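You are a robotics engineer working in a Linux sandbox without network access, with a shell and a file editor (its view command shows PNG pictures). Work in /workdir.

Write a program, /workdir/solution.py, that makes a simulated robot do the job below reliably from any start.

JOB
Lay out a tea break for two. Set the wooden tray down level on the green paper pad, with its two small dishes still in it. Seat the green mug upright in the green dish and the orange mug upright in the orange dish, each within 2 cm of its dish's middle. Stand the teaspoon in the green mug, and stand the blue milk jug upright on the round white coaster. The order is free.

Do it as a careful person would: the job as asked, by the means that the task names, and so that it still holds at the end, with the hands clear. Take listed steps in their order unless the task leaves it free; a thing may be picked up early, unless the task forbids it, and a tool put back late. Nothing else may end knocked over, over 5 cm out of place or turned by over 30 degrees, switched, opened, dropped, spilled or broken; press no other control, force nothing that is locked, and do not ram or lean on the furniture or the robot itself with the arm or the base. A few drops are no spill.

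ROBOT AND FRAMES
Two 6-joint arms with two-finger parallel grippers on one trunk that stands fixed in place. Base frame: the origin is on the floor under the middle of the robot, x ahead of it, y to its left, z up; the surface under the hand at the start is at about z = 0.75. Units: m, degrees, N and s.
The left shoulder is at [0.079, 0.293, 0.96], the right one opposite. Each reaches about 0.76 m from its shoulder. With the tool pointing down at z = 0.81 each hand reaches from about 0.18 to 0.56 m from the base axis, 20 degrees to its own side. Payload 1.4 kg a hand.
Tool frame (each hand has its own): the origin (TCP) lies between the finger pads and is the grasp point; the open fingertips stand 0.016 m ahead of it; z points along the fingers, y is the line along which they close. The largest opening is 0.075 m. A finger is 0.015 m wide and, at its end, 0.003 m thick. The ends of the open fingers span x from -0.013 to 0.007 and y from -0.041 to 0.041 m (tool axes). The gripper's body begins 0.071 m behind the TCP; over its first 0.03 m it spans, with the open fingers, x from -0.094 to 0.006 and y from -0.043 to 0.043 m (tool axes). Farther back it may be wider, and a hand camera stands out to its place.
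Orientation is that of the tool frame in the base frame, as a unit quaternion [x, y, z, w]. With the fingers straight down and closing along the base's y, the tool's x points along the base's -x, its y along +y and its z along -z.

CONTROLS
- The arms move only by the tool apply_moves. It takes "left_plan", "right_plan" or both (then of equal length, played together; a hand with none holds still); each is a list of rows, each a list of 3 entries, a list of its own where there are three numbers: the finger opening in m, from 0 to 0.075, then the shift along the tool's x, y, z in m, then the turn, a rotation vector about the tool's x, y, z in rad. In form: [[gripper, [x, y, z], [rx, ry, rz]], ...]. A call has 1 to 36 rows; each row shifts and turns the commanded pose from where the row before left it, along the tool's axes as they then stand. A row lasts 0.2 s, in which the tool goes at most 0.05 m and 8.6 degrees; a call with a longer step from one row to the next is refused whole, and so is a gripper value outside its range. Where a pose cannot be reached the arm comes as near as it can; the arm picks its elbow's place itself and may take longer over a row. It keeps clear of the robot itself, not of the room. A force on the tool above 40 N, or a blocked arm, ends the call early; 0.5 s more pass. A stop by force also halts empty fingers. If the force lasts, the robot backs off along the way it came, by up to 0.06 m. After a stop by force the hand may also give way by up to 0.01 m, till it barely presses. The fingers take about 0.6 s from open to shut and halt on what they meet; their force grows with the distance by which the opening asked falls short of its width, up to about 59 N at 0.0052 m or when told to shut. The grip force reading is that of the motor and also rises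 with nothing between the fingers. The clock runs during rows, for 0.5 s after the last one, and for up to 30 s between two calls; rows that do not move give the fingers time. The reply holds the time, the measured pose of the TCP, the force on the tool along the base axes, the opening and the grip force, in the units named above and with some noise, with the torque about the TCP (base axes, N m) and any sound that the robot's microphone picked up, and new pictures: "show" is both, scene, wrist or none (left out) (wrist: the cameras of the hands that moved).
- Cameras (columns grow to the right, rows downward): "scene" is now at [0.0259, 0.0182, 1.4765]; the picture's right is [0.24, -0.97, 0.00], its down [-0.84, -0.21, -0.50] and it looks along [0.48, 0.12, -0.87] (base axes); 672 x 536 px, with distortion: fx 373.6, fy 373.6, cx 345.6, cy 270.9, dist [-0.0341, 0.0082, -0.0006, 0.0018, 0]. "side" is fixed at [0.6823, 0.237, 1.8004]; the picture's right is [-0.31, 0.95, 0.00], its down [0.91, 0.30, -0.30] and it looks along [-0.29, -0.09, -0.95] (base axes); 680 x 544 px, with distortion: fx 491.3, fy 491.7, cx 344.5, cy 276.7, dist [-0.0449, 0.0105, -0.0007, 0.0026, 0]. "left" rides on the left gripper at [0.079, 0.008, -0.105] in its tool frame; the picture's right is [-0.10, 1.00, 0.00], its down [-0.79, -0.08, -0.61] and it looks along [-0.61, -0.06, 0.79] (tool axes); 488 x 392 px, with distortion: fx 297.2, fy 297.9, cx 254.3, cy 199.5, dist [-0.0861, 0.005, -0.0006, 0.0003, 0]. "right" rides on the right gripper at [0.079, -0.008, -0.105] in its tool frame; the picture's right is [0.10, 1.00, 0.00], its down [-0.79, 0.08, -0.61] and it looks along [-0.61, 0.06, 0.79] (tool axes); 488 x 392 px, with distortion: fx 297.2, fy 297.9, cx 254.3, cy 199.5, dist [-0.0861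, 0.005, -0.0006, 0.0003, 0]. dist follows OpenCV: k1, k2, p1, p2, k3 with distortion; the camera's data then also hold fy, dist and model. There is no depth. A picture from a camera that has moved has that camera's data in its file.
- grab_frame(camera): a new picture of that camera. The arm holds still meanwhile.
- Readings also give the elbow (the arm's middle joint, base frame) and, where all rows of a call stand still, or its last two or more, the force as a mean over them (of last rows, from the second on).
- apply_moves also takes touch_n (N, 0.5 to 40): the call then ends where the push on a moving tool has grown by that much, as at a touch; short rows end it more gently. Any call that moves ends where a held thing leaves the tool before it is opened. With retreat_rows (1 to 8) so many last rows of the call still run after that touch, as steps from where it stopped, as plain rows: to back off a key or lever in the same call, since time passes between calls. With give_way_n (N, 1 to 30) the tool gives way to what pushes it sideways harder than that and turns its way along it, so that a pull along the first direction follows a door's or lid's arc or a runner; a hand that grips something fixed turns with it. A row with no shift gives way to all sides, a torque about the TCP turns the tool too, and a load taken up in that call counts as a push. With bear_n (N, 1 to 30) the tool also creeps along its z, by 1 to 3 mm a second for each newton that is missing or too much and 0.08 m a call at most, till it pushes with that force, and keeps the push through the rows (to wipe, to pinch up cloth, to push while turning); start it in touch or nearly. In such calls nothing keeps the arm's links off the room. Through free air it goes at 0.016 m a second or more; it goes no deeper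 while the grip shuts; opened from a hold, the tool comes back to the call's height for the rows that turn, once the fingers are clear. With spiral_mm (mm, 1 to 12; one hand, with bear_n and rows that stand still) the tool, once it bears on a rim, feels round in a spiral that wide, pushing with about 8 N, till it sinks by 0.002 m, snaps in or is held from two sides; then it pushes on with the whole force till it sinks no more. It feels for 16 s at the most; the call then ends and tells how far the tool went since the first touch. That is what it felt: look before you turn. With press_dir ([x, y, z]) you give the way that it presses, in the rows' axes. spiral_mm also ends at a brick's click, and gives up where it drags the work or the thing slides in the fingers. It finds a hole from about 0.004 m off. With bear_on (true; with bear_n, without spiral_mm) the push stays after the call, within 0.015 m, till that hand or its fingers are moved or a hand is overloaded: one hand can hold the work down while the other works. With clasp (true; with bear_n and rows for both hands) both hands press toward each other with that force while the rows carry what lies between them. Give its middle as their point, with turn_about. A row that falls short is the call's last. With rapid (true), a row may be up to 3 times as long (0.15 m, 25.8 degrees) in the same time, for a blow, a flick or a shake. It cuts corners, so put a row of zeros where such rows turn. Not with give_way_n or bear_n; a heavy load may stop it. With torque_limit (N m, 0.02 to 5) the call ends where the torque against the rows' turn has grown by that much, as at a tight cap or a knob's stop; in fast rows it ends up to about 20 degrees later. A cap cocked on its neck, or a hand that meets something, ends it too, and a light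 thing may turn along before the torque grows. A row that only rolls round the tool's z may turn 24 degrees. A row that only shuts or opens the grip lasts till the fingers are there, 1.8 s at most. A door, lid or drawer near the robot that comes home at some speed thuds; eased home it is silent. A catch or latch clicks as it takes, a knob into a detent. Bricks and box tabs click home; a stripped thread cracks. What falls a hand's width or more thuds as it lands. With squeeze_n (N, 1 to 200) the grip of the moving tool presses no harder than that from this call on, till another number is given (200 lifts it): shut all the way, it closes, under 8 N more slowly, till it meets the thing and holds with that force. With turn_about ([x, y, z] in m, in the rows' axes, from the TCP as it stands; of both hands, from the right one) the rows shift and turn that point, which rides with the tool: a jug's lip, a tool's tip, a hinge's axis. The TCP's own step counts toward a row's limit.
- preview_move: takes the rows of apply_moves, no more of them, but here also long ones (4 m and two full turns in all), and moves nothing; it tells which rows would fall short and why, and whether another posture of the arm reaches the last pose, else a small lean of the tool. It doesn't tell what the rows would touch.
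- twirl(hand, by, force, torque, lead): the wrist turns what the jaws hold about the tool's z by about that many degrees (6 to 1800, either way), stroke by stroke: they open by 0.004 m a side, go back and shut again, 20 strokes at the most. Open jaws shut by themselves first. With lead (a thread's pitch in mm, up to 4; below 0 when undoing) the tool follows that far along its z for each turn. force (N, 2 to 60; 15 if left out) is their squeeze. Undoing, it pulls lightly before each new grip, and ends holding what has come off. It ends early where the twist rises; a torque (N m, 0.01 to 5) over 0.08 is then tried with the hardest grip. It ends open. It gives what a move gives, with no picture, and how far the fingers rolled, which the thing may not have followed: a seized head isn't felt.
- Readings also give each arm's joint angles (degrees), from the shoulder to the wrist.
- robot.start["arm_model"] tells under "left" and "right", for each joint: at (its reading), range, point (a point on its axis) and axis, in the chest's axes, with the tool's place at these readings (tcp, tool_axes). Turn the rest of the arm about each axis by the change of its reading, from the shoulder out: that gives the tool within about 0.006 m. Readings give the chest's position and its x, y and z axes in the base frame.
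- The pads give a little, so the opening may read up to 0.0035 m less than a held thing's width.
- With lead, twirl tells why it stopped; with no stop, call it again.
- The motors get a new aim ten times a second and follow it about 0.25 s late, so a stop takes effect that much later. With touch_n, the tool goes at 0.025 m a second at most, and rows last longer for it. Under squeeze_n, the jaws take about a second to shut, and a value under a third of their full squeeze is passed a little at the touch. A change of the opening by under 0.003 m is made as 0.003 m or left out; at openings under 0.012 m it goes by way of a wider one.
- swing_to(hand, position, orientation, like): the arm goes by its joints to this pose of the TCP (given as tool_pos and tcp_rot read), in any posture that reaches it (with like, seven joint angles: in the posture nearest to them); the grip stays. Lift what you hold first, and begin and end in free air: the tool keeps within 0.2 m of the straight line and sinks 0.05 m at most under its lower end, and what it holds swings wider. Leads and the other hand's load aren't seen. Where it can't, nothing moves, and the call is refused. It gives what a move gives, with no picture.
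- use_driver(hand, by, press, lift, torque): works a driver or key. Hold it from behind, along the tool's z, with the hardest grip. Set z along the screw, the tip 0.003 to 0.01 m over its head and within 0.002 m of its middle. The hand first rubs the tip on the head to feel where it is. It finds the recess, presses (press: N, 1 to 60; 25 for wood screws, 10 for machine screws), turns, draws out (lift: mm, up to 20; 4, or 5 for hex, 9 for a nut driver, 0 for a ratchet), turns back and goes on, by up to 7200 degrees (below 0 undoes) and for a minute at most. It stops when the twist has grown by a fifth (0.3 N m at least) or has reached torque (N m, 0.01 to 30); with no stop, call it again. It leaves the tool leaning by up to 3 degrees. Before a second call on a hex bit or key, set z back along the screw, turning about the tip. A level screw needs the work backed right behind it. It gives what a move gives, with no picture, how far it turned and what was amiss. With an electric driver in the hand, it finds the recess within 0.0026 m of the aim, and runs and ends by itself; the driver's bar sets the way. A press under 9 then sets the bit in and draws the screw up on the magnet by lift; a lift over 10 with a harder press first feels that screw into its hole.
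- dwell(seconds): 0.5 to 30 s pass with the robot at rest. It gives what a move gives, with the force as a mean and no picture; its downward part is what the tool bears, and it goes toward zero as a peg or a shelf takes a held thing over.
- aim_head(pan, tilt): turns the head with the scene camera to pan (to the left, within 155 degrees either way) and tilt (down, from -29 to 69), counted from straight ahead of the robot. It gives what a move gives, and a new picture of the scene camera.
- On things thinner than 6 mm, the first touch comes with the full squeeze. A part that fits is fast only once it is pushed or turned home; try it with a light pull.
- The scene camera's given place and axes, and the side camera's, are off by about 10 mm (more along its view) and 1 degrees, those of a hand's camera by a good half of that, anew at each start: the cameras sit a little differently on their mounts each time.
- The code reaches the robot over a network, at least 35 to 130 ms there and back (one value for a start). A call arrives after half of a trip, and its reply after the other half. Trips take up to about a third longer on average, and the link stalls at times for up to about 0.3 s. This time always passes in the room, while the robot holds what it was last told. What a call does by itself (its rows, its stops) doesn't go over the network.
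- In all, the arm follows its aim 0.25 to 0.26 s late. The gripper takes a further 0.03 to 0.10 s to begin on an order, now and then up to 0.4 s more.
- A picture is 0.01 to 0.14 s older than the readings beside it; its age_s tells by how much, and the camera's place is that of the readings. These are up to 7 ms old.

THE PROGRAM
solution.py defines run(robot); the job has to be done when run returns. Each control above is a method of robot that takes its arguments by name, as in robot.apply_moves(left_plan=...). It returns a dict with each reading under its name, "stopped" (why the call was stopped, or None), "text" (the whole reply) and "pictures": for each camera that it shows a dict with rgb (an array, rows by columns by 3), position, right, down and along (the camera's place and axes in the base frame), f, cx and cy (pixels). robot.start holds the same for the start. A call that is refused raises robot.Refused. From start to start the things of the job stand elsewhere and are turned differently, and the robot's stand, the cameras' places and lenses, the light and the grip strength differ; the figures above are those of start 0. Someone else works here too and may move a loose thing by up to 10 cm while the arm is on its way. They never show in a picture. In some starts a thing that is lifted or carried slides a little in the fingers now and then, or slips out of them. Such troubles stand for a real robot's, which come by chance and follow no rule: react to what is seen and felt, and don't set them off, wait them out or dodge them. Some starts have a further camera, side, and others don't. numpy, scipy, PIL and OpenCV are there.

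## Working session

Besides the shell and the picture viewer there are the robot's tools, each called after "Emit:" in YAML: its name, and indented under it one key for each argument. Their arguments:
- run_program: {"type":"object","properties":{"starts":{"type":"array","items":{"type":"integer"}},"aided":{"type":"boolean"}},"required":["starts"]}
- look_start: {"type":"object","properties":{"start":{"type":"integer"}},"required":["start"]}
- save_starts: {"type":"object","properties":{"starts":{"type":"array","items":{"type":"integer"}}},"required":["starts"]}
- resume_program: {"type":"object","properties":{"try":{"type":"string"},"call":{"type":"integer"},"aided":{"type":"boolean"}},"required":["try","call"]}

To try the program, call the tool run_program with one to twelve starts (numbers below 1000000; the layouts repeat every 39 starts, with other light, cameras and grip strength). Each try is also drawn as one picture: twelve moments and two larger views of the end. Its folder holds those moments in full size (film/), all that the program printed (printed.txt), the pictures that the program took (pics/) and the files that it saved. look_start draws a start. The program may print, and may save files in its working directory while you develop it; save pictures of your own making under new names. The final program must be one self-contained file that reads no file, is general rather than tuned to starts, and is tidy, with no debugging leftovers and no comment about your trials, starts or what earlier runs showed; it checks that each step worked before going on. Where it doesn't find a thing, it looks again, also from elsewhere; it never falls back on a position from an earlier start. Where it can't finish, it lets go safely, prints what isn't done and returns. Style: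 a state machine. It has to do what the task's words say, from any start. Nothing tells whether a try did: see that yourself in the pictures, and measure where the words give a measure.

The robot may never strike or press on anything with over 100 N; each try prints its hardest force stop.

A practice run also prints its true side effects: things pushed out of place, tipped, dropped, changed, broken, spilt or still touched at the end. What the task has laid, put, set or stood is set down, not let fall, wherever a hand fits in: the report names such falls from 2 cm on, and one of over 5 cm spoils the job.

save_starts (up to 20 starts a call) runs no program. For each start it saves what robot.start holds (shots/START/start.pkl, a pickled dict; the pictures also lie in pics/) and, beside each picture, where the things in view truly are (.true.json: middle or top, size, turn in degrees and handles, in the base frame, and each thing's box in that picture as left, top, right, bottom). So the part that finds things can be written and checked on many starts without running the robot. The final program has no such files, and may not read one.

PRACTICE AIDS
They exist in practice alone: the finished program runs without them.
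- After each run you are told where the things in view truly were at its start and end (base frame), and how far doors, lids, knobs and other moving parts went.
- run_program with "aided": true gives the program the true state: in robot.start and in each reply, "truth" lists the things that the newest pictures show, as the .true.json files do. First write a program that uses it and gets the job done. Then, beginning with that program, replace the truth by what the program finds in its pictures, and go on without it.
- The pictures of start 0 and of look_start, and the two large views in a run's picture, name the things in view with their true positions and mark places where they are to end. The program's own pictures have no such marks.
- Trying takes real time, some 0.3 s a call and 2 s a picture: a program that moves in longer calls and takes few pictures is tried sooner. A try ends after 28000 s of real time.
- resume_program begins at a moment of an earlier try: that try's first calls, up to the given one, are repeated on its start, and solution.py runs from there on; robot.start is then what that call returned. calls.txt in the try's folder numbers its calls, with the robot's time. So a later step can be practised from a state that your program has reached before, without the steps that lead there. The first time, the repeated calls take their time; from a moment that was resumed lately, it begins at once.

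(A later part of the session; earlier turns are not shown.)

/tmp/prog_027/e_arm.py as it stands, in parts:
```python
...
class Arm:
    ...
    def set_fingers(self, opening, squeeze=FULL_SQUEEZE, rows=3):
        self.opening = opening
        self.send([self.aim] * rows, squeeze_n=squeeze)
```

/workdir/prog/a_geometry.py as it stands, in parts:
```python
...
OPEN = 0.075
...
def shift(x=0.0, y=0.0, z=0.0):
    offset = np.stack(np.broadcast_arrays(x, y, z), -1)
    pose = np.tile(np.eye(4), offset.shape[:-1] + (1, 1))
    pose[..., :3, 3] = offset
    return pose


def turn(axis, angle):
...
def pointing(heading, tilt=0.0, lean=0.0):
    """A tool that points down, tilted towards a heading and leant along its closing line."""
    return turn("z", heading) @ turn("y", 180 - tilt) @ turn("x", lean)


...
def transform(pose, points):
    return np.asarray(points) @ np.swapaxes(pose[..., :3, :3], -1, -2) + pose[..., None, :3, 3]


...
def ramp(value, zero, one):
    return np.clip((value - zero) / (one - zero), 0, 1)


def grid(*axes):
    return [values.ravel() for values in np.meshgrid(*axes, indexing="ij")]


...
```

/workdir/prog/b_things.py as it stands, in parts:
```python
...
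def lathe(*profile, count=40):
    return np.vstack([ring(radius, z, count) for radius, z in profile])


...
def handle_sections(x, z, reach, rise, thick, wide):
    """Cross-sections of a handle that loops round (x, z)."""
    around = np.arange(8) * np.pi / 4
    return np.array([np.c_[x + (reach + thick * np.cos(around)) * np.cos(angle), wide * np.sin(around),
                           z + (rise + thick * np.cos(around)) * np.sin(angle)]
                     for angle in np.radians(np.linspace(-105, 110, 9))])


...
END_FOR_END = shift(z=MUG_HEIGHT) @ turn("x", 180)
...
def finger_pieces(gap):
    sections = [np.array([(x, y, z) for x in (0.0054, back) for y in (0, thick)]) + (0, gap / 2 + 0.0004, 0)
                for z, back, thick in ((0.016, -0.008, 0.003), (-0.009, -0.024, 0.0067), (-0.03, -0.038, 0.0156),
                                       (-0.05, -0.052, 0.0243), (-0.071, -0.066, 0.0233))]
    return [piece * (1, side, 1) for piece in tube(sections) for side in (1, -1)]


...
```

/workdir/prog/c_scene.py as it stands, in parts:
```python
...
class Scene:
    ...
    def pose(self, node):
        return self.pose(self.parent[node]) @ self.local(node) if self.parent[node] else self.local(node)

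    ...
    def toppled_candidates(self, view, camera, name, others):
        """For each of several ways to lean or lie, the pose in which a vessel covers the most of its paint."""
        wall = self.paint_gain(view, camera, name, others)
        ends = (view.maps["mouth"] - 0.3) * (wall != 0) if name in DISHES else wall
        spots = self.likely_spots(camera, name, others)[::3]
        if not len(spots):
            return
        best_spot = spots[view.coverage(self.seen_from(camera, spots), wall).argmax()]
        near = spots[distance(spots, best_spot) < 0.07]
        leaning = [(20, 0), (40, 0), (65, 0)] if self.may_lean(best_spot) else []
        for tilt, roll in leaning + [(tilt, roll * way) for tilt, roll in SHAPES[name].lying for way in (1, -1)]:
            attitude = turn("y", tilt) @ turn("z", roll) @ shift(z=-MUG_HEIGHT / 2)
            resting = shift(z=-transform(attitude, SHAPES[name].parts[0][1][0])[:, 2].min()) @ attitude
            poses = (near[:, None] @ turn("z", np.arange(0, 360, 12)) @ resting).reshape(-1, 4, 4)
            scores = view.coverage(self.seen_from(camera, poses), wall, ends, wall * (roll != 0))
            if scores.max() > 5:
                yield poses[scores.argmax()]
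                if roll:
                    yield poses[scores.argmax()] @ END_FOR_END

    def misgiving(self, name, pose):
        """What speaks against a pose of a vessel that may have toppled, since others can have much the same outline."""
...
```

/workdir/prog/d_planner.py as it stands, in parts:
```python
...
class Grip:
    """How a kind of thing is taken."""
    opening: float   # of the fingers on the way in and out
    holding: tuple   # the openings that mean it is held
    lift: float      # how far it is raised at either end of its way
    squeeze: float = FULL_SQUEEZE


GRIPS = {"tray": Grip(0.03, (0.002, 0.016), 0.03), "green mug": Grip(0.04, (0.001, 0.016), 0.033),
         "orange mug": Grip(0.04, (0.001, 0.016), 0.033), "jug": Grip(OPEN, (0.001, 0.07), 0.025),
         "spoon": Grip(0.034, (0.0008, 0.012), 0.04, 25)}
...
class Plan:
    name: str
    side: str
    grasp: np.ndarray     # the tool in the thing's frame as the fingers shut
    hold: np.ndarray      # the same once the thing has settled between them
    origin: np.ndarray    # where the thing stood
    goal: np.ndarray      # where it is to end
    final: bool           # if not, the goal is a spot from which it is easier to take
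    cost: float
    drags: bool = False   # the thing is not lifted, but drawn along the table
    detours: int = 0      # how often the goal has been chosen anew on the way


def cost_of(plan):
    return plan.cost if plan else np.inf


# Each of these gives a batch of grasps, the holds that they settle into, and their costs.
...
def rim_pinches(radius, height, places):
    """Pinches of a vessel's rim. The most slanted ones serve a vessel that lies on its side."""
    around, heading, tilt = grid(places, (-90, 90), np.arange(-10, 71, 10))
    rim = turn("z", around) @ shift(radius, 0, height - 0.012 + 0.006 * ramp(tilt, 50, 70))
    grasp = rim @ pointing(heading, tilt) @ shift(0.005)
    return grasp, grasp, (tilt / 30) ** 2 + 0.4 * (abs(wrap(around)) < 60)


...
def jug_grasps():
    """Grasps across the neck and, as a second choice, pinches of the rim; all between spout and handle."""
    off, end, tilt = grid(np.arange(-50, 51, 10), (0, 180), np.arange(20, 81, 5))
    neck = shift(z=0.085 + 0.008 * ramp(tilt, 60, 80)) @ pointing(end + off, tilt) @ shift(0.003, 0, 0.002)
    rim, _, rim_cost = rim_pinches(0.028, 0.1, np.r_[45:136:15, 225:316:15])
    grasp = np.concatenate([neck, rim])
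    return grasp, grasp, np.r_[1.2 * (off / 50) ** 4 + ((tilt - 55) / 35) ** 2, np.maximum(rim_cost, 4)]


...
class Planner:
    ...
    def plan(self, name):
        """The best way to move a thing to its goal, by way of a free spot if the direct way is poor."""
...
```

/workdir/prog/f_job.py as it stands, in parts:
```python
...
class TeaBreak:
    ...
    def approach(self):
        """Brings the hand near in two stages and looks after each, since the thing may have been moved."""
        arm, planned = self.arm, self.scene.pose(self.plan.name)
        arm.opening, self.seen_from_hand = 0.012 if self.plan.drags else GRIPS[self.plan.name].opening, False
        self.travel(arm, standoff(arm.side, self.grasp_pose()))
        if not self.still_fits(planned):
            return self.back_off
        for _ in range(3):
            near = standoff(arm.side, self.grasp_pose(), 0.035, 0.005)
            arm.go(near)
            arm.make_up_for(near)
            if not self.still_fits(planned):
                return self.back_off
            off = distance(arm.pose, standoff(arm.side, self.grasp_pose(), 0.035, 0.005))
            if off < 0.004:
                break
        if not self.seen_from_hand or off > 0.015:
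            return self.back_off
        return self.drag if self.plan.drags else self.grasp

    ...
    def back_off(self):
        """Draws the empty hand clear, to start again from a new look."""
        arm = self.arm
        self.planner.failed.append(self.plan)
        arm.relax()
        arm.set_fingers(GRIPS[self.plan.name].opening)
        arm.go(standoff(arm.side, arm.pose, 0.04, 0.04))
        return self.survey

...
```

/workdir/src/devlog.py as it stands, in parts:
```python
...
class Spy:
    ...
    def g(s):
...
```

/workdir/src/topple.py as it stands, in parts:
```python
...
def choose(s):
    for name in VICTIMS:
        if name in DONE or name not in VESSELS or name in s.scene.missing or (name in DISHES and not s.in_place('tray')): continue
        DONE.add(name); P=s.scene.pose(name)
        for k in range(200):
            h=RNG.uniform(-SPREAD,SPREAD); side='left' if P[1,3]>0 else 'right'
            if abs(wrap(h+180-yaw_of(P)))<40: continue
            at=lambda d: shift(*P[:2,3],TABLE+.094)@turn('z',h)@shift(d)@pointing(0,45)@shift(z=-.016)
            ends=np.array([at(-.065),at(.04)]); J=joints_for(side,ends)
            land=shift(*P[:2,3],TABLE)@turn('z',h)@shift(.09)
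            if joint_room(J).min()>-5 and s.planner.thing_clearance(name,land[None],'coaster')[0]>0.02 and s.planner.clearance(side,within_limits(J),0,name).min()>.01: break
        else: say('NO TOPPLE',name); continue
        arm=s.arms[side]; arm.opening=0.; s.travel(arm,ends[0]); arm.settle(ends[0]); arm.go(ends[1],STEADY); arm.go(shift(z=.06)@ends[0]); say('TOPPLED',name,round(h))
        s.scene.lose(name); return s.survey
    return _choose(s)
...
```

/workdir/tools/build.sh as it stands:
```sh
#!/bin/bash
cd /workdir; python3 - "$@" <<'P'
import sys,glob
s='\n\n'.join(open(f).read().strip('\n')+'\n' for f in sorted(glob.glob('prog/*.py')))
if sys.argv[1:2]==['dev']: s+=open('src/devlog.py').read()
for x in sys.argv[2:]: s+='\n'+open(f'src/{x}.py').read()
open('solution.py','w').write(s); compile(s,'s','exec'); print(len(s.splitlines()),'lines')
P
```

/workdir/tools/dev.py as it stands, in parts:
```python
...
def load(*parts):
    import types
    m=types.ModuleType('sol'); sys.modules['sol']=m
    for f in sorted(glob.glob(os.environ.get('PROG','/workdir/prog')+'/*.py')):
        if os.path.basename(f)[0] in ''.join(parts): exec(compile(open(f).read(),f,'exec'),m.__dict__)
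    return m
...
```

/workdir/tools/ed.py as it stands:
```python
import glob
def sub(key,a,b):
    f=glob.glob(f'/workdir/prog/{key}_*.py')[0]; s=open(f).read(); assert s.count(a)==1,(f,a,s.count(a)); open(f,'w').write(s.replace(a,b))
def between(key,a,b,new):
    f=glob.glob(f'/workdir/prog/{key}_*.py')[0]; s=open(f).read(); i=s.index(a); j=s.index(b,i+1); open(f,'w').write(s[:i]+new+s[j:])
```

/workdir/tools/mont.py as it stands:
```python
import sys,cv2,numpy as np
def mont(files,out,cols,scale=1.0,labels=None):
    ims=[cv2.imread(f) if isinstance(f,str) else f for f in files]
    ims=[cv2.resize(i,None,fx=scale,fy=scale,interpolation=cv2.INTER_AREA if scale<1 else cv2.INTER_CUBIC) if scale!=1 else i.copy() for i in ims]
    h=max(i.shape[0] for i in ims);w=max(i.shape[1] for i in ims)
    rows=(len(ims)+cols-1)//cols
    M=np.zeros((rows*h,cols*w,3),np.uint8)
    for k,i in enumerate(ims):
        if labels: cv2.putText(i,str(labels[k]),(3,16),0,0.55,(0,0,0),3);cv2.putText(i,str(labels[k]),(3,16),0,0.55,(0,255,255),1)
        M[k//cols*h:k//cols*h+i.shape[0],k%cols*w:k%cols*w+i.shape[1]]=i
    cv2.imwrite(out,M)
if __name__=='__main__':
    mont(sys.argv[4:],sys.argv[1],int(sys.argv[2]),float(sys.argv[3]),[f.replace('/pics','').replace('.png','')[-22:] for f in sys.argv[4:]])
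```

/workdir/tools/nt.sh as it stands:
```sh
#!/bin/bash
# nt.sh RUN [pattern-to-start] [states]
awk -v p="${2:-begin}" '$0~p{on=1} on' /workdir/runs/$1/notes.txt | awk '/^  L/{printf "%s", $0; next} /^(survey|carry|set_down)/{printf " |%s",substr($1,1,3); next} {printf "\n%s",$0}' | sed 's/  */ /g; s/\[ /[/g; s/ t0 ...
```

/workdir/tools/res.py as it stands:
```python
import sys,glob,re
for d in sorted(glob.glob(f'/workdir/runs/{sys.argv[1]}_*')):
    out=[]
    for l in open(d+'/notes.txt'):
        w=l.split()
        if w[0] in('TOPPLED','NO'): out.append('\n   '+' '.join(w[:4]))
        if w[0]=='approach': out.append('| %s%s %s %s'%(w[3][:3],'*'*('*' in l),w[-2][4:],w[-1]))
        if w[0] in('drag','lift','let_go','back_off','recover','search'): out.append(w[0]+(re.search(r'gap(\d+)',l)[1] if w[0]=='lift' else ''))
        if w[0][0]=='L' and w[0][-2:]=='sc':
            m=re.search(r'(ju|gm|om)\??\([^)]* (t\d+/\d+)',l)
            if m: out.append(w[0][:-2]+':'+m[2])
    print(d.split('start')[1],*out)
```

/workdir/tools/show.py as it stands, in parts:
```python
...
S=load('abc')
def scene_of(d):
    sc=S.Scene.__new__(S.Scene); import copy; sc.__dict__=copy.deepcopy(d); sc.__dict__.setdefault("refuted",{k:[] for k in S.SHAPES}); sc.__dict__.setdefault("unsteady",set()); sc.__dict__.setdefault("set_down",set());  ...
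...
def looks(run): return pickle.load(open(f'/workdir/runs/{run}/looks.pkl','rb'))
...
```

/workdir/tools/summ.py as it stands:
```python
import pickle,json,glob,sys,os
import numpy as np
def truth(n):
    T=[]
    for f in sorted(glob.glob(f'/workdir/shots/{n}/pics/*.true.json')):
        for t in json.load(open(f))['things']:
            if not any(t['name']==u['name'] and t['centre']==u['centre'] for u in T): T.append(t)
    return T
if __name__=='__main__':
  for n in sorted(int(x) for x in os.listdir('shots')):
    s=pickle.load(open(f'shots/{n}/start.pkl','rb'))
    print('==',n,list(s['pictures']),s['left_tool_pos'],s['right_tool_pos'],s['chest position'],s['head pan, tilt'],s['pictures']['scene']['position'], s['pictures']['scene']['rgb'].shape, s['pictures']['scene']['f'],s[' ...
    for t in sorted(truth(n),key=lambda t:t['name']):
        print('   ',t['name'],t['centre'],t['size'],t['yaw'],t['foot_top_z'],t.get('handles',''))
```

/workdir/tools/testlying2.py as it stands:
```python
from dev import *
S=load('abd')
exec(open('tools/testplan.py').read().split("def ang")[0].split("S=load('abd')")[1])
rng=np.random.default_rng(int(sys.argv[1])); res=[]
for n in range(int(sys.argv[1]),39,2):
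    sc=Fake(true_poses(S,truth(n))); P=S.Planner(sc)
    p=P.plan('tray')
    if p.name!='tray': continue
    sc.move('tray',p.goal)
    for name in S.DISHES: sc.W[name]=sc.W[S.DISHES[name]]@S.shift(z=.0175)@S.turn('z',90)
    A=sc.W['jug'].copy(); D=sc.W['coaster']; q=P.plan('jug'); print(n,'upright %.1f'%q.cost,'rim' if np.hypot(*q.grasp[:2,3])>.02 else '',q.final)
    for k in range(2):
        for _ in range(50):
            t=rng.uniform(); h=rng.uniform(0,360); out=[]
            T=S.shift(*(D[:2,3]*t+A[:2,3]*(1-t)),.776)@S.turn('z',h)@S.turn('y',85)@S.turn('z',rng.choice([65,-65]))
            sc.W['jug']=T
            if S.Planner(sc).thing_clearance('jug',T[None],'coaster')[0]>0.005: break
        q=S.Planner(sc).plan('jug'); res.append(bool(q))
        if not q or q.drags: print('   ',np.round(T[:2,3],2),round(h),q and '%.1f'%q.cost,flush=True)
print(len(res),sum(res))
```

```bash
cd /workdir && python3 tools/res.py 029; for s in 13 2 32; do echo == $s; tools/nt.sh 029_start$s TOPPLED 40 250; done
```

```text
13 
   TOPPLED jug 57 L2:t94/96 | jug* 4.1 tilt40 drag L5:t89/76 | jug* 3.7 tilt40 drag L8:t78/76 | jug 4.4 tilt70 back_off L12:t75/76 | jug* 4.3 tilt40 drag L15:t73/76 | jug 5.5 tilt39 back_off L19:t95/96 | jug* 2.5 tilt40 drag L22:t107/76 | jug* 3.5 tilt40 back_off L24:t80/76 | jug* 3.0 tilt40 drag L27:t110/76 | jug* 4.2 tilt45 back_off L29:t77/76
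2 L0:t0/0 
   TOPPLED jug -32 L2:t110/92 | jug* 3.6 tilt40 drag L5:t76/76 | jug 4.9 tilt66 back_off L8:t111/96 | jug* 2.0 tilt40 drag L11:t77/76 | jug* 2.5 tilt40 drag L14:t87/96 | jug 7.5 tilt70 back_off L18:t94/96 | jug* 2.0 tilt40 drag L21:t84/96 | jug 6.6 tilt42 back_off L25:t89/96 | jug 4.5 tilt35 lift60 L30:t1/1 let_go L36:t0/0
20 L0:t0/0 
   TOPPLED jug 61 L2:t99/96 | jug 3.1 tilt46 lift61 L8:t1/4 let_go L13:t0/0
25 
   TOPPLED jug -43 | jug 0.5 tilt54 lift61 L8:t1/3 let_go L14:t1/0
32 L0:t0/0 
   TOPPLED jug 66 L2:t89/96 | jug 5.8 tilt72 back_off L7:t95/96 | jug* 3.0 tilt40 drag L10:t95/96 | jug* 2.6 tilt40 drag L13:t75/76 | jug 2.3 tilt19 lift61 L20:t0/0 let_go L25:t0/0
4 L0:t0/0 
   TOPPLED jug -51 | jug 0.4 tilt55 lift61 L9:t1/3 let_go L15:t0/0
== 13
TOPPLED jug 57 |sur L2sc ju(-30 -39 69 y9 t94/96) 
approach c9 t32 jug* l [250 520 1019] gap0.0 cost4.1 tilt40 L3le ju(-35 -38 72 y4 t95/96) L4le ju(-37 -38 73 y4 t96/96) 
drag c13 t46 jug* l [610 300 809] gap12.0 |sur L5sc ju(-47 10 75 y1 t89/76) 
approach c21 t69 jug* l [249 520 1018] gap0.2 cost3.7 tilt40 L6le ju(-47 9 77 y1 t88/76) L7le ju(-47 7 76 y1 t88/76) 
drag c25 t83 jug* l [535 228 808] gap12.2 |sur L8sc ju(-24 43 70 t78/76) 
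approach c33 t106 jug l [249 518 1018] gap0.0 cost4.4 tilt70 L9le ju(-23 42 69 t77/76) L10le ju(-24 42 69 y-7 t77/76) 
grasp c37 t117 jug l [552 308 840] gap75.0 off[-1 4 -38 0 0 0] L11le ju?(-30 32 63 y-42 t77/76) MISSING ['jug']
back_off c39 t120 jug l [572 335 822] gap75.0 off[0 -1 0 0 0 0] |sur L12sc ju(-44 11 64 y173 t75/76) MISSING []
approach c44 t134 jug* l [251 519 1018] gap75.0 cost4.3 tilt40 L13le ju(-45 10 66 y170 t74/76) L14le ju(-45 10 67 y170 t74/76) 
drag c48 t150 jug* l [566 425 810] gap12.0 |sur L15sc ju(-43 13 65 y168 t73/76) 
approach c56 t172 jug l [251 519 1019] gap0.0 cost5.5 tilt39 L16le ju(-45 12 67 y166 t72/76) L17le ju(-46 12 68 y167 t73/76) 
grasp c61 t192 jug l [588 330 832] gap75.0 off[2 1 -40 1 -1 0] L18le ju?(-57 8 59 y172 t73/96) MISSING ['jug']
back_off c63 t195 jug l [606 349 807] gap75.0 off[-9 1 -6 0 -2 -1] |sur L19sc ju(-47 17 75 y-2 t95/96) MISSING []
approach c68 t208 jug* l [249 519 1017] gap75.0 cost2.5 tilt40 L20le ju(-45 17 74 y-2 t96/96) L21le ju(-46 17 74 y-2 t96/96) 
drag c72 t222 jug* l [533 303 811] gap11.6 |sur L22sc ju(-45 12 94 y5 t107/76) 
approach c82 t248 jug* l [250 521 1018] gap0.0 cost3.5 tilt40 L23le ju(-49 25 72 y7 t80/76) 
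back_off c84 t260 jug* l [480 184 860] gap12.0 off[-29 -58 -71 -28 9 7] |sur L24sc ju(-48 26 72 y6 t80/76) 
approach c89 t275 jug* l [248 520 1018] gap74.9 cost3.0 tilt40 L25le ju(-48 26 74 y5 t80/76) L26le ju(-48 26 73 y5 t80/76) 
drag c93 t287 jug* l [478 240 813] gap11.8 |sur L27sc ju(-17 47 98 t110/76) 
approach c101 t310 jug* r [251 -521 1020] gap75.0 cost4.2 tilt45 L28ri ju?(-17 47 98 t110/76) MISSING ['jug']
back_off c103 t324 jug* r [398 165 852] gap12.2 off[-13 -3 -98 1 2 0] |sur L29sc ju(-2 50 71 t77/76) MISSING []
finish c108 t340 

== 2
TOPPLED jug -32 |sur L2sc ju(-26 43 81 y6 t110/92) 
approach c9 t33 jug* l [249 520 1018] gap0.0 cost3.6 tilt40 L3le ju(-26 43 78 y8 t109/92) L4le ju(-26 43 77 y8 t109/92) 
drag c13 t46 jug* l [439 327 811] gap11.9 |sur L5sc ju(29 38 70 y1 t76/76) 
approach c21 t70 jug l [251 519 1019] gap0.0 cost4.9 tilt66 L6le ju(25 36 73 t77/76) L7le ju?(29 49 64 y9 t77/96) MISSING ['jug']
back_off c25 t85 jug l [399 374 820] gap74.5 off[0 5 -36 0 0 0] |sur L8sc ju(18 38 91 y4 t111/96) MISSING []
approach c30 t102 jug* l [249 518 1020] gap74.5 cost2.0 tilt40 L9le ju(20 40 90 y3 t111/96) L10le ju(21 40 90 y3 t111/96) 
drag c34 t116 jug* l [376 418 814] gap12.2 |sur L11sc ju(41 20 71 y1 t77/76) 
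approach c42 t139 jug* l [249 520 1019] gap0.3 cost2.5 tilt40 L12le ju(38 16 74 t77/76) L13le ju(38 16 74 t77/76) 
drag c46 t151 jug* l [327 497 815] gap12.4 |sur L14sc ju(45 12 65 y5 t87/96) 
approach c54 t174 jug l [248 519 1020] gap0.0 cost7.5 tilt70 L15le ju(42 3 72 y2 t88/96) L16le ju(41 4 72 y2 t88/96) 
grasp c58 t190 jug l [277 561 815] gap75.1 off[7 -18 -40 6 2 6] L17le ju(35 21 74 y-2 t93/96) 
back_off c60 t193 jug l [294 519 818] gap75.1 off[16 -13 -45 -5 -24 2] |sur L18sc ju(34 23 76 y-2 t94/96) 
approach c65 t212 jug* l [250 520 1022] gap75.1 cost2.0 tilt40 L19le ju(34 24 76 y-1 t94/96) L20le ju(34 24 76 y-1 t94/96) 
drag c69 t221 jug* l [289 550 813] gap12.2 |sur L21sc ju(43 16 63 y8 t84/96) 
approach c77 t243 jug l [250 519 1020] gap0.5 cost6.6 tilt42 L22le ju(39 13 67 y12 t81/96) L23le ju(37 11 68 y12 t82/96) 
grasp c81 t258 jug l [244 576 844] gap74.8 off[0 1 -38 0 -1 3] L24le ju(34 2 64 y10 t88/96) 
back_off c83 t261 jug l [255 603 819] gap74.8 off[10 40 -58 4 -22 -17] |sur L25sc ju(38 -2 67 y8 t89/96) 
approach c88 t275 jug l [250 519 1019] gap74.8 cost4.5 tilt35 L26le ju(39 -5 69 y7 t90/96) L27le ju(38 -8 71 y6 t91/96) 
grasp c92 t284 jug l [277 634 821] gap74.8 off[4 -4 -38 0 -2 0] L28le ju(38 -9 72 y6 t91/96) 
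lift c95 t289 jug l [297 638 787] gap60.5 off[0 0 0 0 0 0] L29le ju(39 -12 76 y3 t93/95) co?(-5 5 0) |car L30sc ju(-4 0 5 y1 t1/1) co(-4 3 0) L31le ju(-3 0 4 t0/1) co?(-4 4 0) L32le ju(0 -1 6 t1/1) co?(-4 4 0) |set L33le ju(-2 1 1 t1/0) co?(-2 1 0) L
let_go c108 t312 jug l [739 222 837] gap60.5 off[1 1 0] L35le ju(-5 3 0 y1) |sur L36sc ju(-5 3 0 y1) 
finish c114 t324 

== 32
TOPPLED jug 66 |sur L2sc ju(-4 -43 65 y-2 t89/96) 
approach c9 t34 jug l [250 519 1018] gap0.0 cost5.8 tilt72 L3le ju(0 -44 68 y-1 t90/96) L4le ju(-2 -44 68 y7 t90/96) L5le ju(-2 -44 69 y7 t90/96) 
grasp c15 t49 jug l [415 504 831] gap74.5 off[0 -7 -36 0 0 0] L6le ju(-26 -32 72 y-3 t95/96) 
back_off c17 t52 jug l [441 488 819] gap74.5 off[23 5 -37 5 -36 -8] |sur L7sc ju(-28 -30 72 y-2 t95/96) 
approach c22 t65 jug* l [250 521 1021] gap74.5 cost3.0 tilt40 L8le ju(-27 -32 74 y-1 t95/96) L9le ju(-27 -32 74 y-1 t96/96) 
drag c26 t76 jug* l [380 487 813] gap11.8 |sur L10sc ju(-26 -28 75 y-2 t95/96) 
approach c34 t98 jug* l [250 519 1017] gap0.0 cost2.6 tilt40 L11le ju(-27 -32 76 y-1 t96/96) L12le ju(-27 -32 76 y-1 t96/96) 
drag c38 t113 jug* l [324 572 813] gap12.0 |sur L13sc ju(-24 -22 67 y-1 t75/76) 
approach c46 t134 jug l [249 519 1018] gap0.5 cost2.3 tilt19 L14le ju(-26 -27 71 y-1 t76/76) L15le ju(-27 -27 73 y-1 t76/76) 
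grasp c50 t144 jug l [365 642 839] gap75.0 off[-3 0 -41 0 0 0] L16le ju(-28 -28 73 y-1 t76/76) L17le ju(-27 -29 74 y-1 t76/76) L18le ju(-26 -30 74 y-1 t76/76) 
lift c57 t153 jug l [353 647 804] gap61.0 off[0 0 0 0 0 0] L19le ju(-27 -31 75 y-1 t76/75) co?(5 -1 0) |car L20sc ju?(10 1 -1) co?(5 -1 0) L21le ju(11 1 -1) co?(5 -1 0) L22le ju(11 1 -1 t0/1) co?(5 -1 0) |set L23le ju(10 0 -2 t0/1) co?(5 -1 0) 
let_go c67 t170 jug l [669 197 841] gap61.0 off[0 1 -2] L24le ju(10 1 0) |sur L25sc ju(7 0 -1) 
finish c73 t182 
```

```bash
cd /workdir && OMP_NUM_THREADS=1 python3 tools/show.py 029_start13 10 11 17 18 029_start2 6 7 16 17 23 24 029_start32 5 6; python3 - <<'EOF'
import sys; sys.path.insert(0,'tools')
from show import *
for run,ids in (('029_start13',(10,17)),('029_start2',(7,16,23,27)),('029_start32',(5,15)),('028_start20',(5,))):
    LK=looks(run)
    for i in ids:
        sc=scene_of(LK[i]['after']); P=np.linalg.inv(sc.pose('jug'))@sc.pose('left')@S.shift(z=.037)
        print(run,i,np.round(P[:3,3]*1000),'z',np.round(P[:3,2],2),'y',np.round(P[:3,1],2))
EOF
```

```text
029_start13 10 [-21. -24.  88.] z [-0.61  0.62 -0.5 ] y [-0.71 -0.7   0.  ]
029_start13 17 [-2.  0. 90.] z [ 0.92 -0.36 -0.15] y [0.36 0.93 0.  ]
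029_start2 7 [-5. -2. 85.] z [-0.6   0.72 -0.34] y [-0.77 -0.64 -0.  ]
029_start2 16 [  3. -11.  81.] z [-0.53  0.67 -0.53] y [-0.8  -0.6   0.03]
029_start2 23 [ 10. -24.  87.] z [ 0.75  0.45 -0.48] y [-0.48  0.87  0.05]
029_start2 27 [ 2. -5. 79.] z [ 0.57  0.67 -0.47] y [-0.76  0.65 -0.01]
029_start32 5 [-23.  26.  86.] z [-0.61 -0.61 -0.5 ] y [ 0.71 -0.71  0.  ]
029_start32 15 [-2.  1. 91.] z [ 0.74 -0.62 -0.25] y [ 0.64  0.77 -0.01]
028_start20 5 [-22.  15. 105.] z [-0.67 -0.68 -0.28] y [ 0.7  -0.71  0.07]
```

View /workdir/out/m1.png

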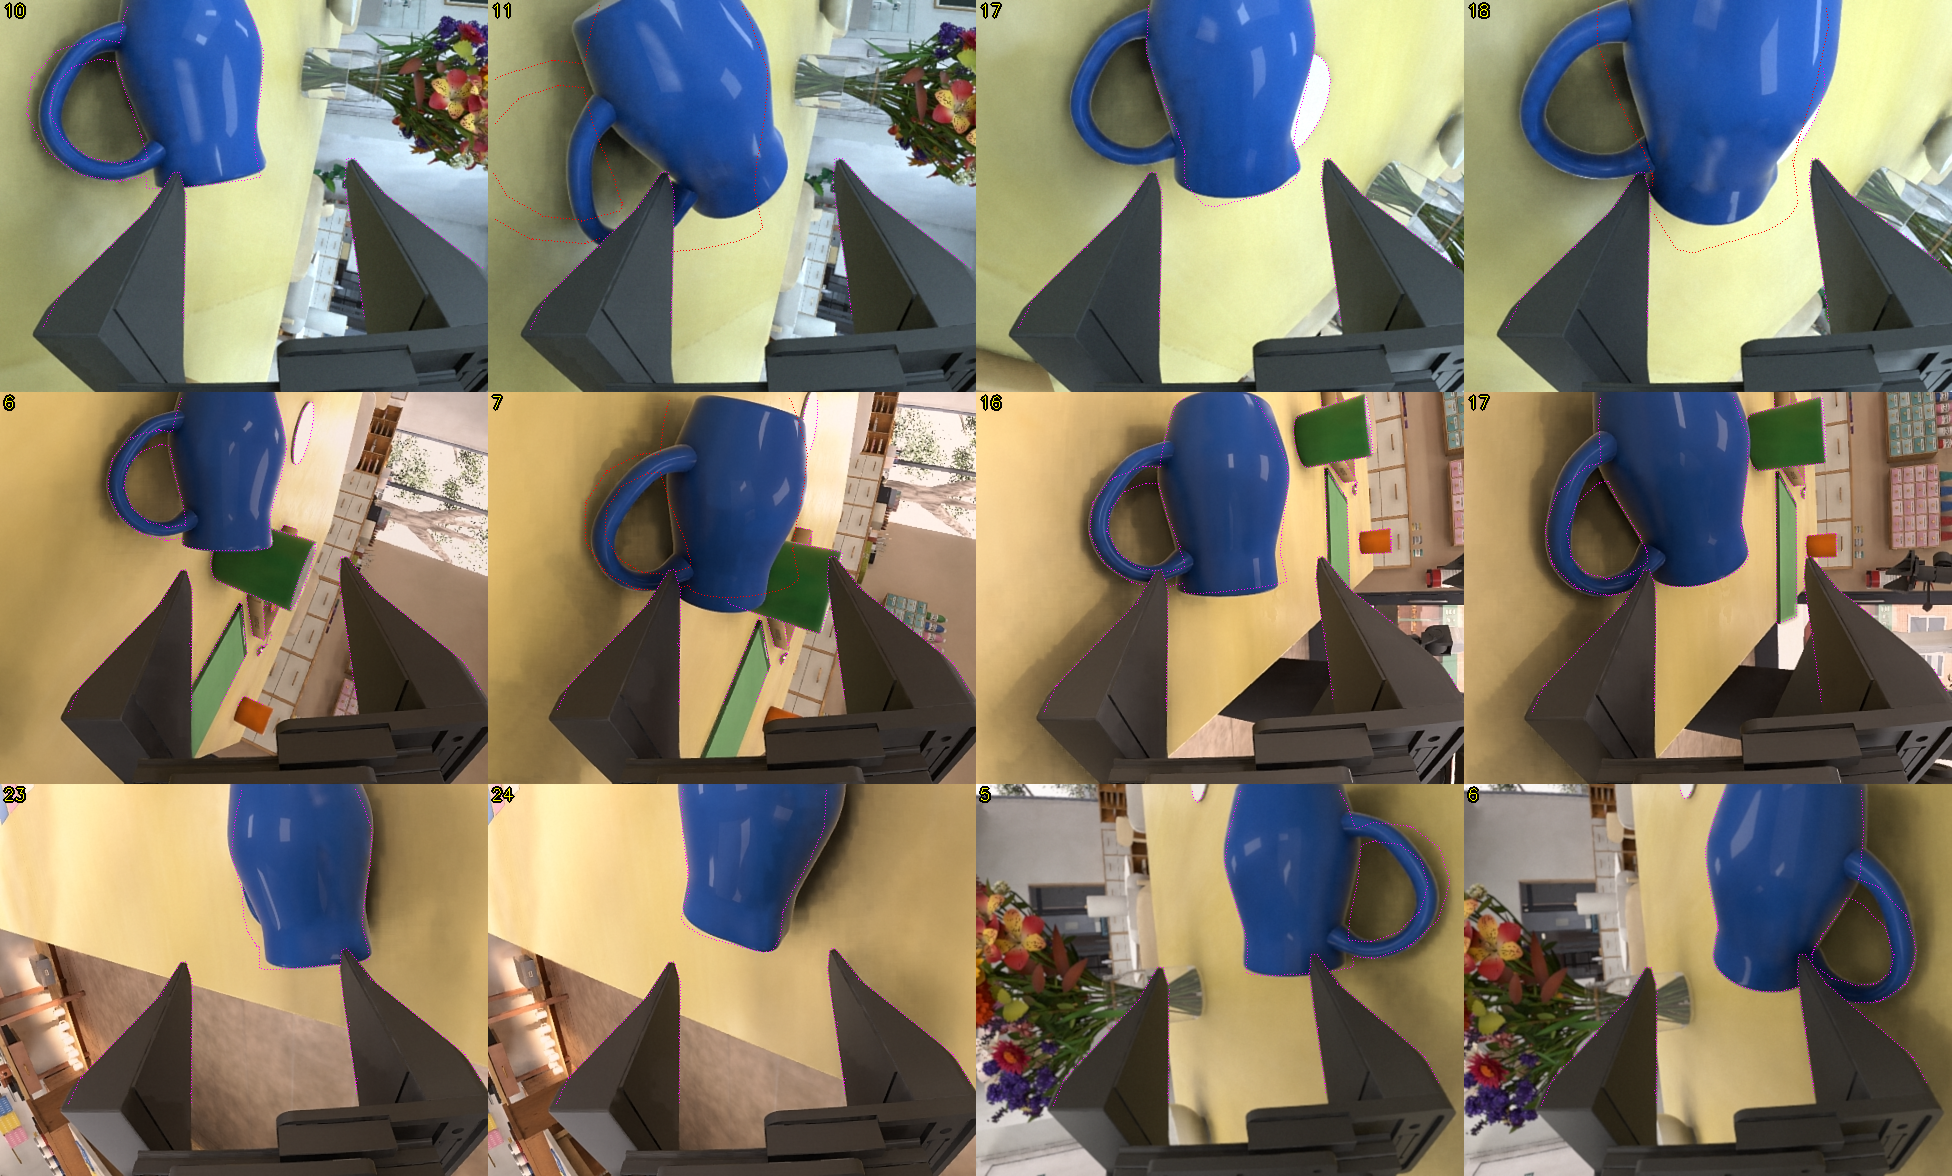

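```bash
cd /workdir && cat > tools/testfit.py <<'EOF'
from dev import *
S=load('abd')
from scipy.spatial import ConvexHull
def cloud(name):
    if name=='jug': prof=[(.0371,.038),(.0345,.055),(.0297,.074),(.028,.085),(.0303,.1005)]; H=(0.04,0.065,0.032,0.027,0.004,0.006)
    else: prof=[(.038,.04),(.0395,.0965)]; H=(*S.MUG_HANDLE,.0045,.007)
    r,z=np.transpose(prof); zz=np.linspace(z[0],z[-1],25); rr=np.interp(zz,z,r)
    wall=S.lathe(*zip(rr,zz),*zip(rr-.004,zz),count=90)
    sec=S.handle_sections(*H); h=np.vstack([np.linspace(a,b,5).reshape(-1,3) for a,b in zip(sec,sec[1:])]); h=h[np.hypot(*h[:,:2].T)>(.03 if name=='jug' else .039)]
    if name=='jug': wall=np.vstack([wall,[(-.038,0,.1005),(-.034,.008,.1005),(-.034,-.008,.1005)]])
    return wall,h
def clear(pts,G,gap,backs):
    E=[ConvexHull(p).equations for p in S.finger_pieces(gap)]; best=1
    for b in backs:
        q=S.transform(np.linalg.inv(G@S.shift(0,0,-b)),pts); best=min(best,min((q@e[:,:3].T+e[:,3]).max(1).min() for e in E))
    return best*1000
B=np.arange(0,.04,.005)
wall,h=cloud('jug'); off,end,tilt=S.grid(np.arange(0,51,10),(0,180),np.arange(20,81,10))
G=S.shift(z=0.085+0.008*S.ramp(tilt,60,80))@S.pointing(end+off,tilt)@S.shift(0.003,0,0.002)
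print('neck: rows off/end, cols tilt 20..80; handle clearance open | at 61')
for i in range(0,len(G),7): print(off[i],end[i],[round(min(clear(h,g,.075,B),20)) for g in G[i:i+7]],[round(min(clear(h,g,.061,[0]),20)) for g in G[i:i+7]],[round(clear(wall,g,.075,B)) for g in G[i:i+7]])
for name,r,H,gap in(('jug',.028,.1,.075),('jug',.028,.1,.04),('mug',.037,.095,.04)):
    wall,h=cloud(name); t=np.arange(0,71,10)
    for label,dz in(('old',-.012+.006*S.ramp(t,50,70)),('new',np.interp(t,(30,40,50,70),(-.012,-.008,-.001,.003)))):
        G=S.turn('z',90)@S.shift(r,0,H+dz)@S.pointing(90,t)@S.shift(.005)
        print(name,gap,label,'open',[round(clear(wall,g,gap,B),1) for g in G],'shut gap',[next((k for k in range(2,40) if max(clear(wall,g@S.shift(y=y),k/1000,[0]) for y in np.arange(-.008,.0081,.001))>-.2),99) for g in G])
    print('  handle',[[round(min(20,clear(h,g,gap,B))) for g in S.turn('z',a)@S.shift(r,0,H+dz)@S.pointing(hd,t)@S.shift(.005)] for a in(45,60) for hd in(90,-90)])
EOF
OMP_NUM_THREADS=1 python3 tools/testfit.py | sed 's/np.float64(\([-0-9.]*\))/\1/g'
```

```text
neck: rows off/end, cols tilt 20..80; handle clearance open | at 61
0 0 [20, 20, 20, 20, 20, 20, 20] [20, 20, 20, 20, 20, 20, 20] [5, 5, 5, 6, 7, 8, 8]
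0 180 [20, 20, 20, 20, 20, 20, 20] [20, 20, 20, 20, 20, 20, 20] [5, 5, 5, 6, 7, 8, 8]
10 0 [20, 20, 20, 20, 20, 20, 20] [19, 19, 19, 19, 19, 18, 19] [5, 5, 5, 6, 6, 8, 8]
10 180 [20, 20, 20, 20, 20, 20, 20] [19, 19, 18, 17, 16, 15, 14] [5, 5, 5, 6, 6, 8, 8]
20 0 [19, 20, 20, 20, 20, 19, 19] [14, 15, 15, 15, 14, 13, 14] [5, 5, 5, 6, 7, 8, 8]
20 180 [20, 19, 17, 16, 14, 13, 11] [16, 14, 13, 12, 9, 8, 6] [5, 5, 5, 6, 7, 8, 8]
30 0 [14, 14, 15, 15, 14, 13, 14] [10, 11, 12, 12, 11, 9, 9] [5, 5, 5, 6, 6, 8, 8]
30 180 [16, 14, 13, 10, 8, 6, 5] [13, 11, 9, 7, 4, 3, 1] [5, 5, 5, 6, 6, 8, 8]
40 0 [10, 10, 11, 11, 10, 9, 9] [6, 7, 8, 8, 8, 5, 5] [5, 5, 5, 6, 7, 8, 8]
40 180 [12, 10, 8, 5, 3, 1, 0] [9, 7, 5, 3, -1, -1, -3] [5, 5, 5, 6, 7, 8, 8]
50 0 [5, 6, 6, 6, 6, 4, 3] [2, 2, 3, 4, 3, 2, 1] [5, 5, 5, 6, 6, 7, 7]
50 180 [7, 6, 4, 1, -2, -2, -2] [5, 3, 1, -1, -3, -3, -3] [5, 5, 5, 6, 6, 7, 7]
jug 0.075 old open [-1.0, 1.5, 0.6, -1.4, -3.4, -5.6, -5.6, -5.6] shut gap [13, 10, 8, 12, 18, 99, 99, 99]
jug 0.075 new open [-1.0, 1.5, 0.6, -1.4, -1.4, 0.6, -0.5, -1.6] shut gap [13, 10, 8, 12, 13, 10, 12, 16]
  handle [[20, 20, 20, 20, 20, 20, 20, 19], [20, 20, 20, 20, 20, 20, 20, 20], [20, 20, 20, 20, 20, 20, 20, 20], [20, 20, 20, 20, 20, 20, 20, 20]]
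jug 0.04 old open [2.8, 5.4, 6.3, 4.2, 0.9, -3.2, -5.5, -5.8] shut gap [13, 10, 8, 12, 18, 99, 99, 99]
jug 0.04 new open [2.8, 5.4, 6.3, 4.2, 3.1, 3.9, 2.4, 0.6] shut gap [13, 10, 8, 12, 13, 10, 12, 16]
  handle [[14, 14, 12, 11, 11, 12, 12, 11], [11, 11, 13, 13, 12, 11, 12, 12], [13, 13, 12, 10, 9, 11, 9, 8], [8, 11, 12, 13, 12, 11, 11, 12]]
mug 0.04 old open [5.6, 8.0, 9.0, 6.4, 4.0, 0.1, -2.8, -5.4] shut gap [10, 8, 7, 8, 13, 24, 99, 99]
mug 0.04 new open [5.6, 8.0, 9.0, 6.4, 5.5, 6.1, 4.2, 1.7] shut gap [10, 8, 7, 8, 10, 8, 10, 14]
  handle [[15, 15, 15, 13, 13, 13, 13, 11], [13, 14, 15, 15, 15, 15, 13, 15], [20, 19, 17, 15, 14, 16, 14, 10], [13, 16, 18, 19, 18, 15, 16, 17]]
```

```bash
cd /workdir && python3 - <<'EOF'
import sys; sys.path.insert(0,'tools')
from ed import *
sub('d','''    rim = turn("z", around) @ shift(radius, 0, height - 0.012 + 0.006 * ramp(tilt, 50, 70))
    grasp = rim @ pointing(heading, tilt) @ shift(0.005)
''','''    depth = np.interp(tilt, (30, 40, 50, 70), (0.012, 0.008, 0.001, -0.003))   # slanted, the finger soon meets the rim
    grasp = turn("z", around) @ shift(radius, 0, height - depth) @ pointing(heading, tilt) @ shift(0.005)
''')
sub('d','''    neck = shift(z=0.085 + 0.008''','''    clear_of_handle = (end == 0) | (abs(off) + tilt / 2 < 71)
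    off, end, tilt = off[clear_of_handle], end[clear_of_handle], tilt[clear_of_handle]
    neck = shift(z=0.085 + 0.008''')
sub('d','''    detours: int = 0      # how often the goal has been chosen anew on the way
''','''    detours: int = 0      # how often the goal has been chosen anew on the way

    @property
    def opening(self):
        across_middle = np.hypot(*self.grasp[:2, 3]) < 0.02
        return min(GRIPS[self.name].opening, 0.012 if self.drags else OPEN if across_middle else 0.04)
''')
sub('d','''"green mug": Grip(0.04, (0.001, 0.016), 0.033),
         "orange mug": Grip(0.04, (0.001, 0.016), 0.033)''','''"green mug": Grip(0.04, (0.001, 0.02), 0.033),
         "orange mug": Grip(0.04, (0.001, 0.02), 0.033)''')
sub('d','''    opening: float   # of the fingers on the way in and out''','''    opening: float   # of the fingers on the way in and out, at most''')
sub('f','0.012 if self.plan.drags else GRIPS[self.plan.name].opening, False','self.plan.opening, False')
sub('f','arm.set_fingers(GRIPS[self.plan.name].opening)','arm.set_fingers(self.plan.opening)')
sub('c','''                yield poses[scores.argmax()]
                if roll:
                    yield poses[scores.argmax()] @ END_FOR_END
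''','''                yield poses[scores.argmax()]
                if roll:   # its ends are easily mistaken for each other
                    opposite = poses[:, :3, 2] @ poses[scores.argmax(), :3, 2] < -0.8
                    yield poses[opposite][scores[opposite].argmax()]
''')
EOF
(OMP_NUM_THREADS=1 timeout 550 python3 tools/testlying2.py 0 > /tmp/l0.txt 2>&1 &) ; OMP_NUM_THREADS=1 timeout 550 python3 tools/testlying2.py 1 > /tmp/l1.txt 2>&1; sleep 8; cat /tmp/l0.txt /tmp/l1.txt | grep upright | awk '{printf "%s:%s%s ",$1,$3,$4=="rim"?"rim":""}'; tail -qn1 /tmp/l0.txt /tmp/l1.txt;  sed -i 's/arm.go(ends\[1\],STEADY)/arm.go(ends[1],FAST)/; s/at(-.065),at(.04)/at(-.075),at(.04)/' src/topple.py; tools/build.sh dev vjug topple
```

```text
0:0.2 2:0.8 4:0.5 6:0.6 8:0.2 10:0.2 12:0.2 18:0.3 20:0.3 22:0.2 24:0.3 26:1.5 28:0.3 30:0.7 32:0.3 34:1.0 36:0.5 38:0.2 1:0.8 3:7.2 7:1.1 9:1.5 11:0.3 13:0.2 15:0.2 17:0.4 19:0.4 21:0.3 23:0.3 25:0.5 27:0.5 29:0.2 31:0.2 33:2.0 35:0.8 37:7.0 36 34
36 33
2097 lines
```

Emit:
run_program:
  starts: [4,13,20,25,2,32]
  aided: true

```text
start 4: the program ran to its end; ended at 70 s after 33 calls; force stops 1, the hardest at 40 N; side effects: none; picture: runs/030_start4/film.png
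truly, at the start (base frame, m): finished work tray middle [0.6, -0.166, 0.765], turned -90.0 degrees; paper pad middle [0.351, -0.187, 0.753], turned 3.0 degrees; mug middle [0.426, 0.071, 0.797], turned -90.0 degrees; clay trinket dish middle [0.585, -0.122, 0.764], turned -90.0 degrees; mug middle [0.316, -0.523, 0.797], turned -90.0 degrees; clay trinket dish middle [0.615, -0.21, 0.764], turned -90.0 degrees; teaspoon middle [0.554, -0.324, 0.757], turned 4.0 degrees; milk jug middle [0.436, 0.26, 0.8], turned -118.0 degrees; coaster blank middle [0.715, 0.141, 0.752], turned -18.0 degrees
truly, at the end (base frame, m): finished work tray middle [0.6, -0.166, 0.765], turned -90.0 degrees; paper pad middle [0.351, -0.187, 0.753], turned 3.0 degrees; mug middle [0.426, 0.071, 0.797], turned -90.0 degrees; clay trinket dish middle [0.585, -0.122, 0.764], turned -90.0 degrees; mug middle [0.316, -0.523, 0.797], turned -90.0 degrees; clay trinket dish middle [0.615, -0.21, 0.764], turned -90.0 degrees; teaspoon middle [0.554, -0.324, 0.757], turned 4.0 degrees; milk jug middle [0.687, 0.143, 0.805], turned 175.0 degrees; coaster blank middle [0.715, 0.141, 0.752], turned -18.0 degrees
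tries {'jug': 1} stops 1 t 69.8

start 13: the program ran to its end; ended at 294 s after 106 calls; force stops 0; side effects: none; picture: runs/030_start13/film.png
truly, at the start (base frame, m): finished work tray middle [0.65, 0.06, 0.765], turned -90.0 degrees; paper pad middle [0.433, 0.023, 0.753], turned -1.0 degrees; mug middle [0.394, 0.429, 0.797], turned -90.0 degrees; clay trinket dish middle [0.635, 0.104, 0.764], turned -90.0 degrees; mug middle [0.36, -0.261, 0.797], turned -90.0 degrees; clay trinket dish middle [0.665, 0.016, 0.764], turned -90.0 degrees; teaspoon middle [0.671, -0.221, 0.757], turned 142.0 degrees; milk jug middle [0.551, 0.296, 0.8], turned 0.0 degrees; coaster blank middle [0.649, 0.445, 0.752], turned -163.0 degrees
truly, at the end (base frame, m): finished work tray middle [0.65, 0.06, 0.765], turned -90.0 degrees; paper pad middle [0.433, 0.023, 0.753], turned -1.0 degrees; mug middle [0.394, 0.429, 0.797], turned -90.0 degrees; clay trinket dish middle [0.635, 0.104, 0.764], turned -90.0 degrees; mug middle [0.36, -0.261, 0.797], turned -90.0 degrees; clay trinket dish middle [0.665, 0.016, 0.764], turned -90.0 degrees; teaspoon middle [0.671, -0.221, 0.757], turned 142.0 degrees; milk jug middle [0.651, 0.433, 0.805], turned -92.0 degrees; coaster blank middle [0.652, 0.448, 0.752], turned -163.0 degrees
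tries {'jug': 6} stops 0 t 293.5

start 20: the program ran to its end; ended at 88 s after 37 calls; force stops 0; side effects: none; picture: runs/030_start20/film.png
truly, at the start (base frame, m): finished work tray middle [0.55, -0.103, 0.765], turned -90.0 degrees; paper pad middle [0.3, -0.144, 0.753], turned -10.0 degrees; mug middle [0.427, 0.084, 0.797], turned -90.0 degrees; clay trinket dish middle [0.535, -0.059, 0.764], turned -90.0 degrees; mug middle [0.241, -0.425, 0.797], turned -90.0 degrees; clay trinket dish middle [0.565, -0.147, 0.764], turned -90.0 degrees; teaspoon middle [0.413, -0.44, 0.757], turned -115.0 degrees; milk jug middle [0.346, 0.307, 0.8], turned 71.0 degrees; coaster blank middle [0.698, 0.182, 0.752], turned 36.0 degrees
truly, at the end (base frame, m): finished work tray middle [0.55, -0.103, 0.765], turned -90.0 degrees; paper pad middle [0.3, -0.144, 0.753], turned -10.0 degrees; mug middle [0.427, 0.084, 0.797], turned -90.0 degrees; clay trinket dish middle [0.535, -0.059, 0.764], turned -90.0 degrees; mug middle [0.241, -0.425, 0.797], turned -90.0 degrees; clay trinket dish middle [0.565, -0.147, 0.764], turned -90.0 degrees; teaspoon middle [0.413, -0.44, 0.757], turned -115.0 degrees; milk jug middle [0.713, 0.162, 0.805], turned -59.0 degrees; coaster blank middle [0.698, 0.182, 0.752], turned 36.0 degrees
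tries {'jug': 1} stops 0 t 87.9

start 25: the program ran to its end; ended at 76 s after 39 calls; force stops 1, the hardest at 40 N; side effects: none; picture: runs/030_start25/film.png
truly, at the start (base frame, m): finished work tray middle [0.55, -0.062, 0.765], turned -90.0 degrees; paper pad middle [0.323, -0.052, 0.753], turned -90.0 degrees; mug middle [0.312, 0.151, 0.797], turned -90.0 degrees; clay trinket dish middle [0.535, -0.018, 0.764], turned -90.0 degrees; mug middle [0.347, -0.274, 0.797], turned -90.0 degrees; clay trinket dish middle [0.565, -0.106, 0.764], turned -90.0 degrees; teaspoon middle [0.522, -0.208, 0.757], turned 9.0 degrees; milk jug middle [0.523, 0.276, 0.8], turned 93.0 degrees; coaster blank middle [0.732, 0.158, 0.752], turned -127.0 degrees
truly, at the end (base frame, m): finished work tray middle [0.55, -0.062, 0.765], turned -90.0 degrees; paper pad middle [0.323, -0.052, 0.753], turned -90.0 degrees; mug middle [0.312, 0.151, 0.797], turned -90.0 degrees; clay trinket dish middle [0.535, -0.018, 0.764], turned -90.0 degrees; mug middle [0.347, -0.274, 0.797], turned -90.0 degrees; clay trinket dish middle [0.565, -0.106, 0.764], turned -90.0 degrees; teaspoon middle [0.522, -0.208, 0.757], turned 9.0 degrees; milk jug middle [0.744, 0.165, 0.805], turned 19.0 degrees; coaster blank middle [0.732, 0.158, 0.752], turned -127.0 degrees; bead spoon middle [0.51, 0.748, 0.757], turned 2.0 degrees
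tries {'jug': 1} stops 1 t 76.2

start 2: the program ran to its end; ended at 160 s after 68 calls; force stops 0; side effects: none; picture: runs/030_start2/film.png
truly, at the start (base frame, m): finished work tray middle [0.6, -0.036, 0.765], turned -90.0 degrees; paper pad middle [0.342, -0.007, 0.753], turned -96.0 degrees; mug middle [0.493, 0.213, 0.797], turned -90.0 degrees; clay trinket dish middle [0.585, 0.008, 0.764], turned -90.0 degrees; mug middle [0.377, -0.436, 0.797], turned -90.0 degrees; clay trinket dish middle [0.615, -0.08, 0.764], turned -90.0 degrees; teaspoon middle [0.562, -0.309, 0.757], turned 139.0 degrees; milk jug middle [0.473, 0.392, 0.8], turned -131.0 degrees; coaster blank middle [0.749, 0.213, 0.752], turned -178.0 degrees
truly, at the end (base frame, m): finished work tray middle [0.6, -0.036, 0.765], turned -90.0 degrees; paper pad middle [0.342, -0.007, 0.753], turned -96.0 degrees; mug middle [0.493, 0.211, 0.797], turned -91.0 degrees; clay trinket dish middle [0.585, 0.008, 0.764], turned -90.0 degrees; mug middle [0.377, -0.436, 0.797], turned -90.0 degrees; clay trinket dish middle [0.615, -0.08, 0.764], turned -90.0 degrees; teaspoon middle [0.562, -0.309, 0.757], turned 139.0 degrees; milk jug middle [0.734, 0.214, 0.805], turned 172.0 degrees; coaster blank middle [0.749, 0.213, 0.752], turned -178.0 degrees
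tries {'jug': 3} stops 0 t 160.3

start 32: the program ran to its end; ended at 377 s after 146 calls; force stops 0; side effects: none; picture: runs/030_start32/film.png
truly, at the start (base frame, m): finished work tray middle [0.5, -0.09, 0.765], turned -90.0 degrees; paper pad middle [0.273, -0.08, 0.753], turned -90.0 degrees; mug middle [0.269, 0.147, 0.797], turned -90.0 degrees; clay trinket dish middle [0.485, -0.046, 0.764], turned -90.0 degrees; mug middle [0.308, -0.257, 0.797], turned -90.0 degrees; clay trinket dish middle [0.515, -0.134, 0.764], turned -90.0 degrees; teaspoon middle [0.507, -0.391, 0.757], turned -79.0 degrees; milk jug middle [0.38, 0.358, 0.8], turned 110.0 degrees; coaster blank middle [0.66, 0.204, 0.752], turned -81.0 degrees
truly, at the end (base frame, m): finished work tray middle [0.5, -0.09, 0.765], turned -90.0 degrees; paper pad middle [0.273, -0.08, 0.753], turned -90.0 degrees; mug middle [0.269, 0.147, 0.797], turned -90.0 degrees; clay trinket dish middle [0.485, -0.046, 0.764], turned -90.0 degrees; mug middle [0.308, -0.257, 0.797], turned -90.0 degrees; clay trinket dish middle [0.515, -0.134, 0.764], turned -90.0 degrees; teaspoon middle [0.507, -0.391, 0.757], turned -79.0 degrees; milk jug middle [0.646, 0.209, 0.805], turned 141.0 degrees; coaster blank middle [0.66, 0.204, 0.752], turned -81.0 degrees; bead spoon middle [0.46, 0.798, 0.757], turned 2.0 degrees
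tries {'jug': 8} stops 0 t 376.9
```

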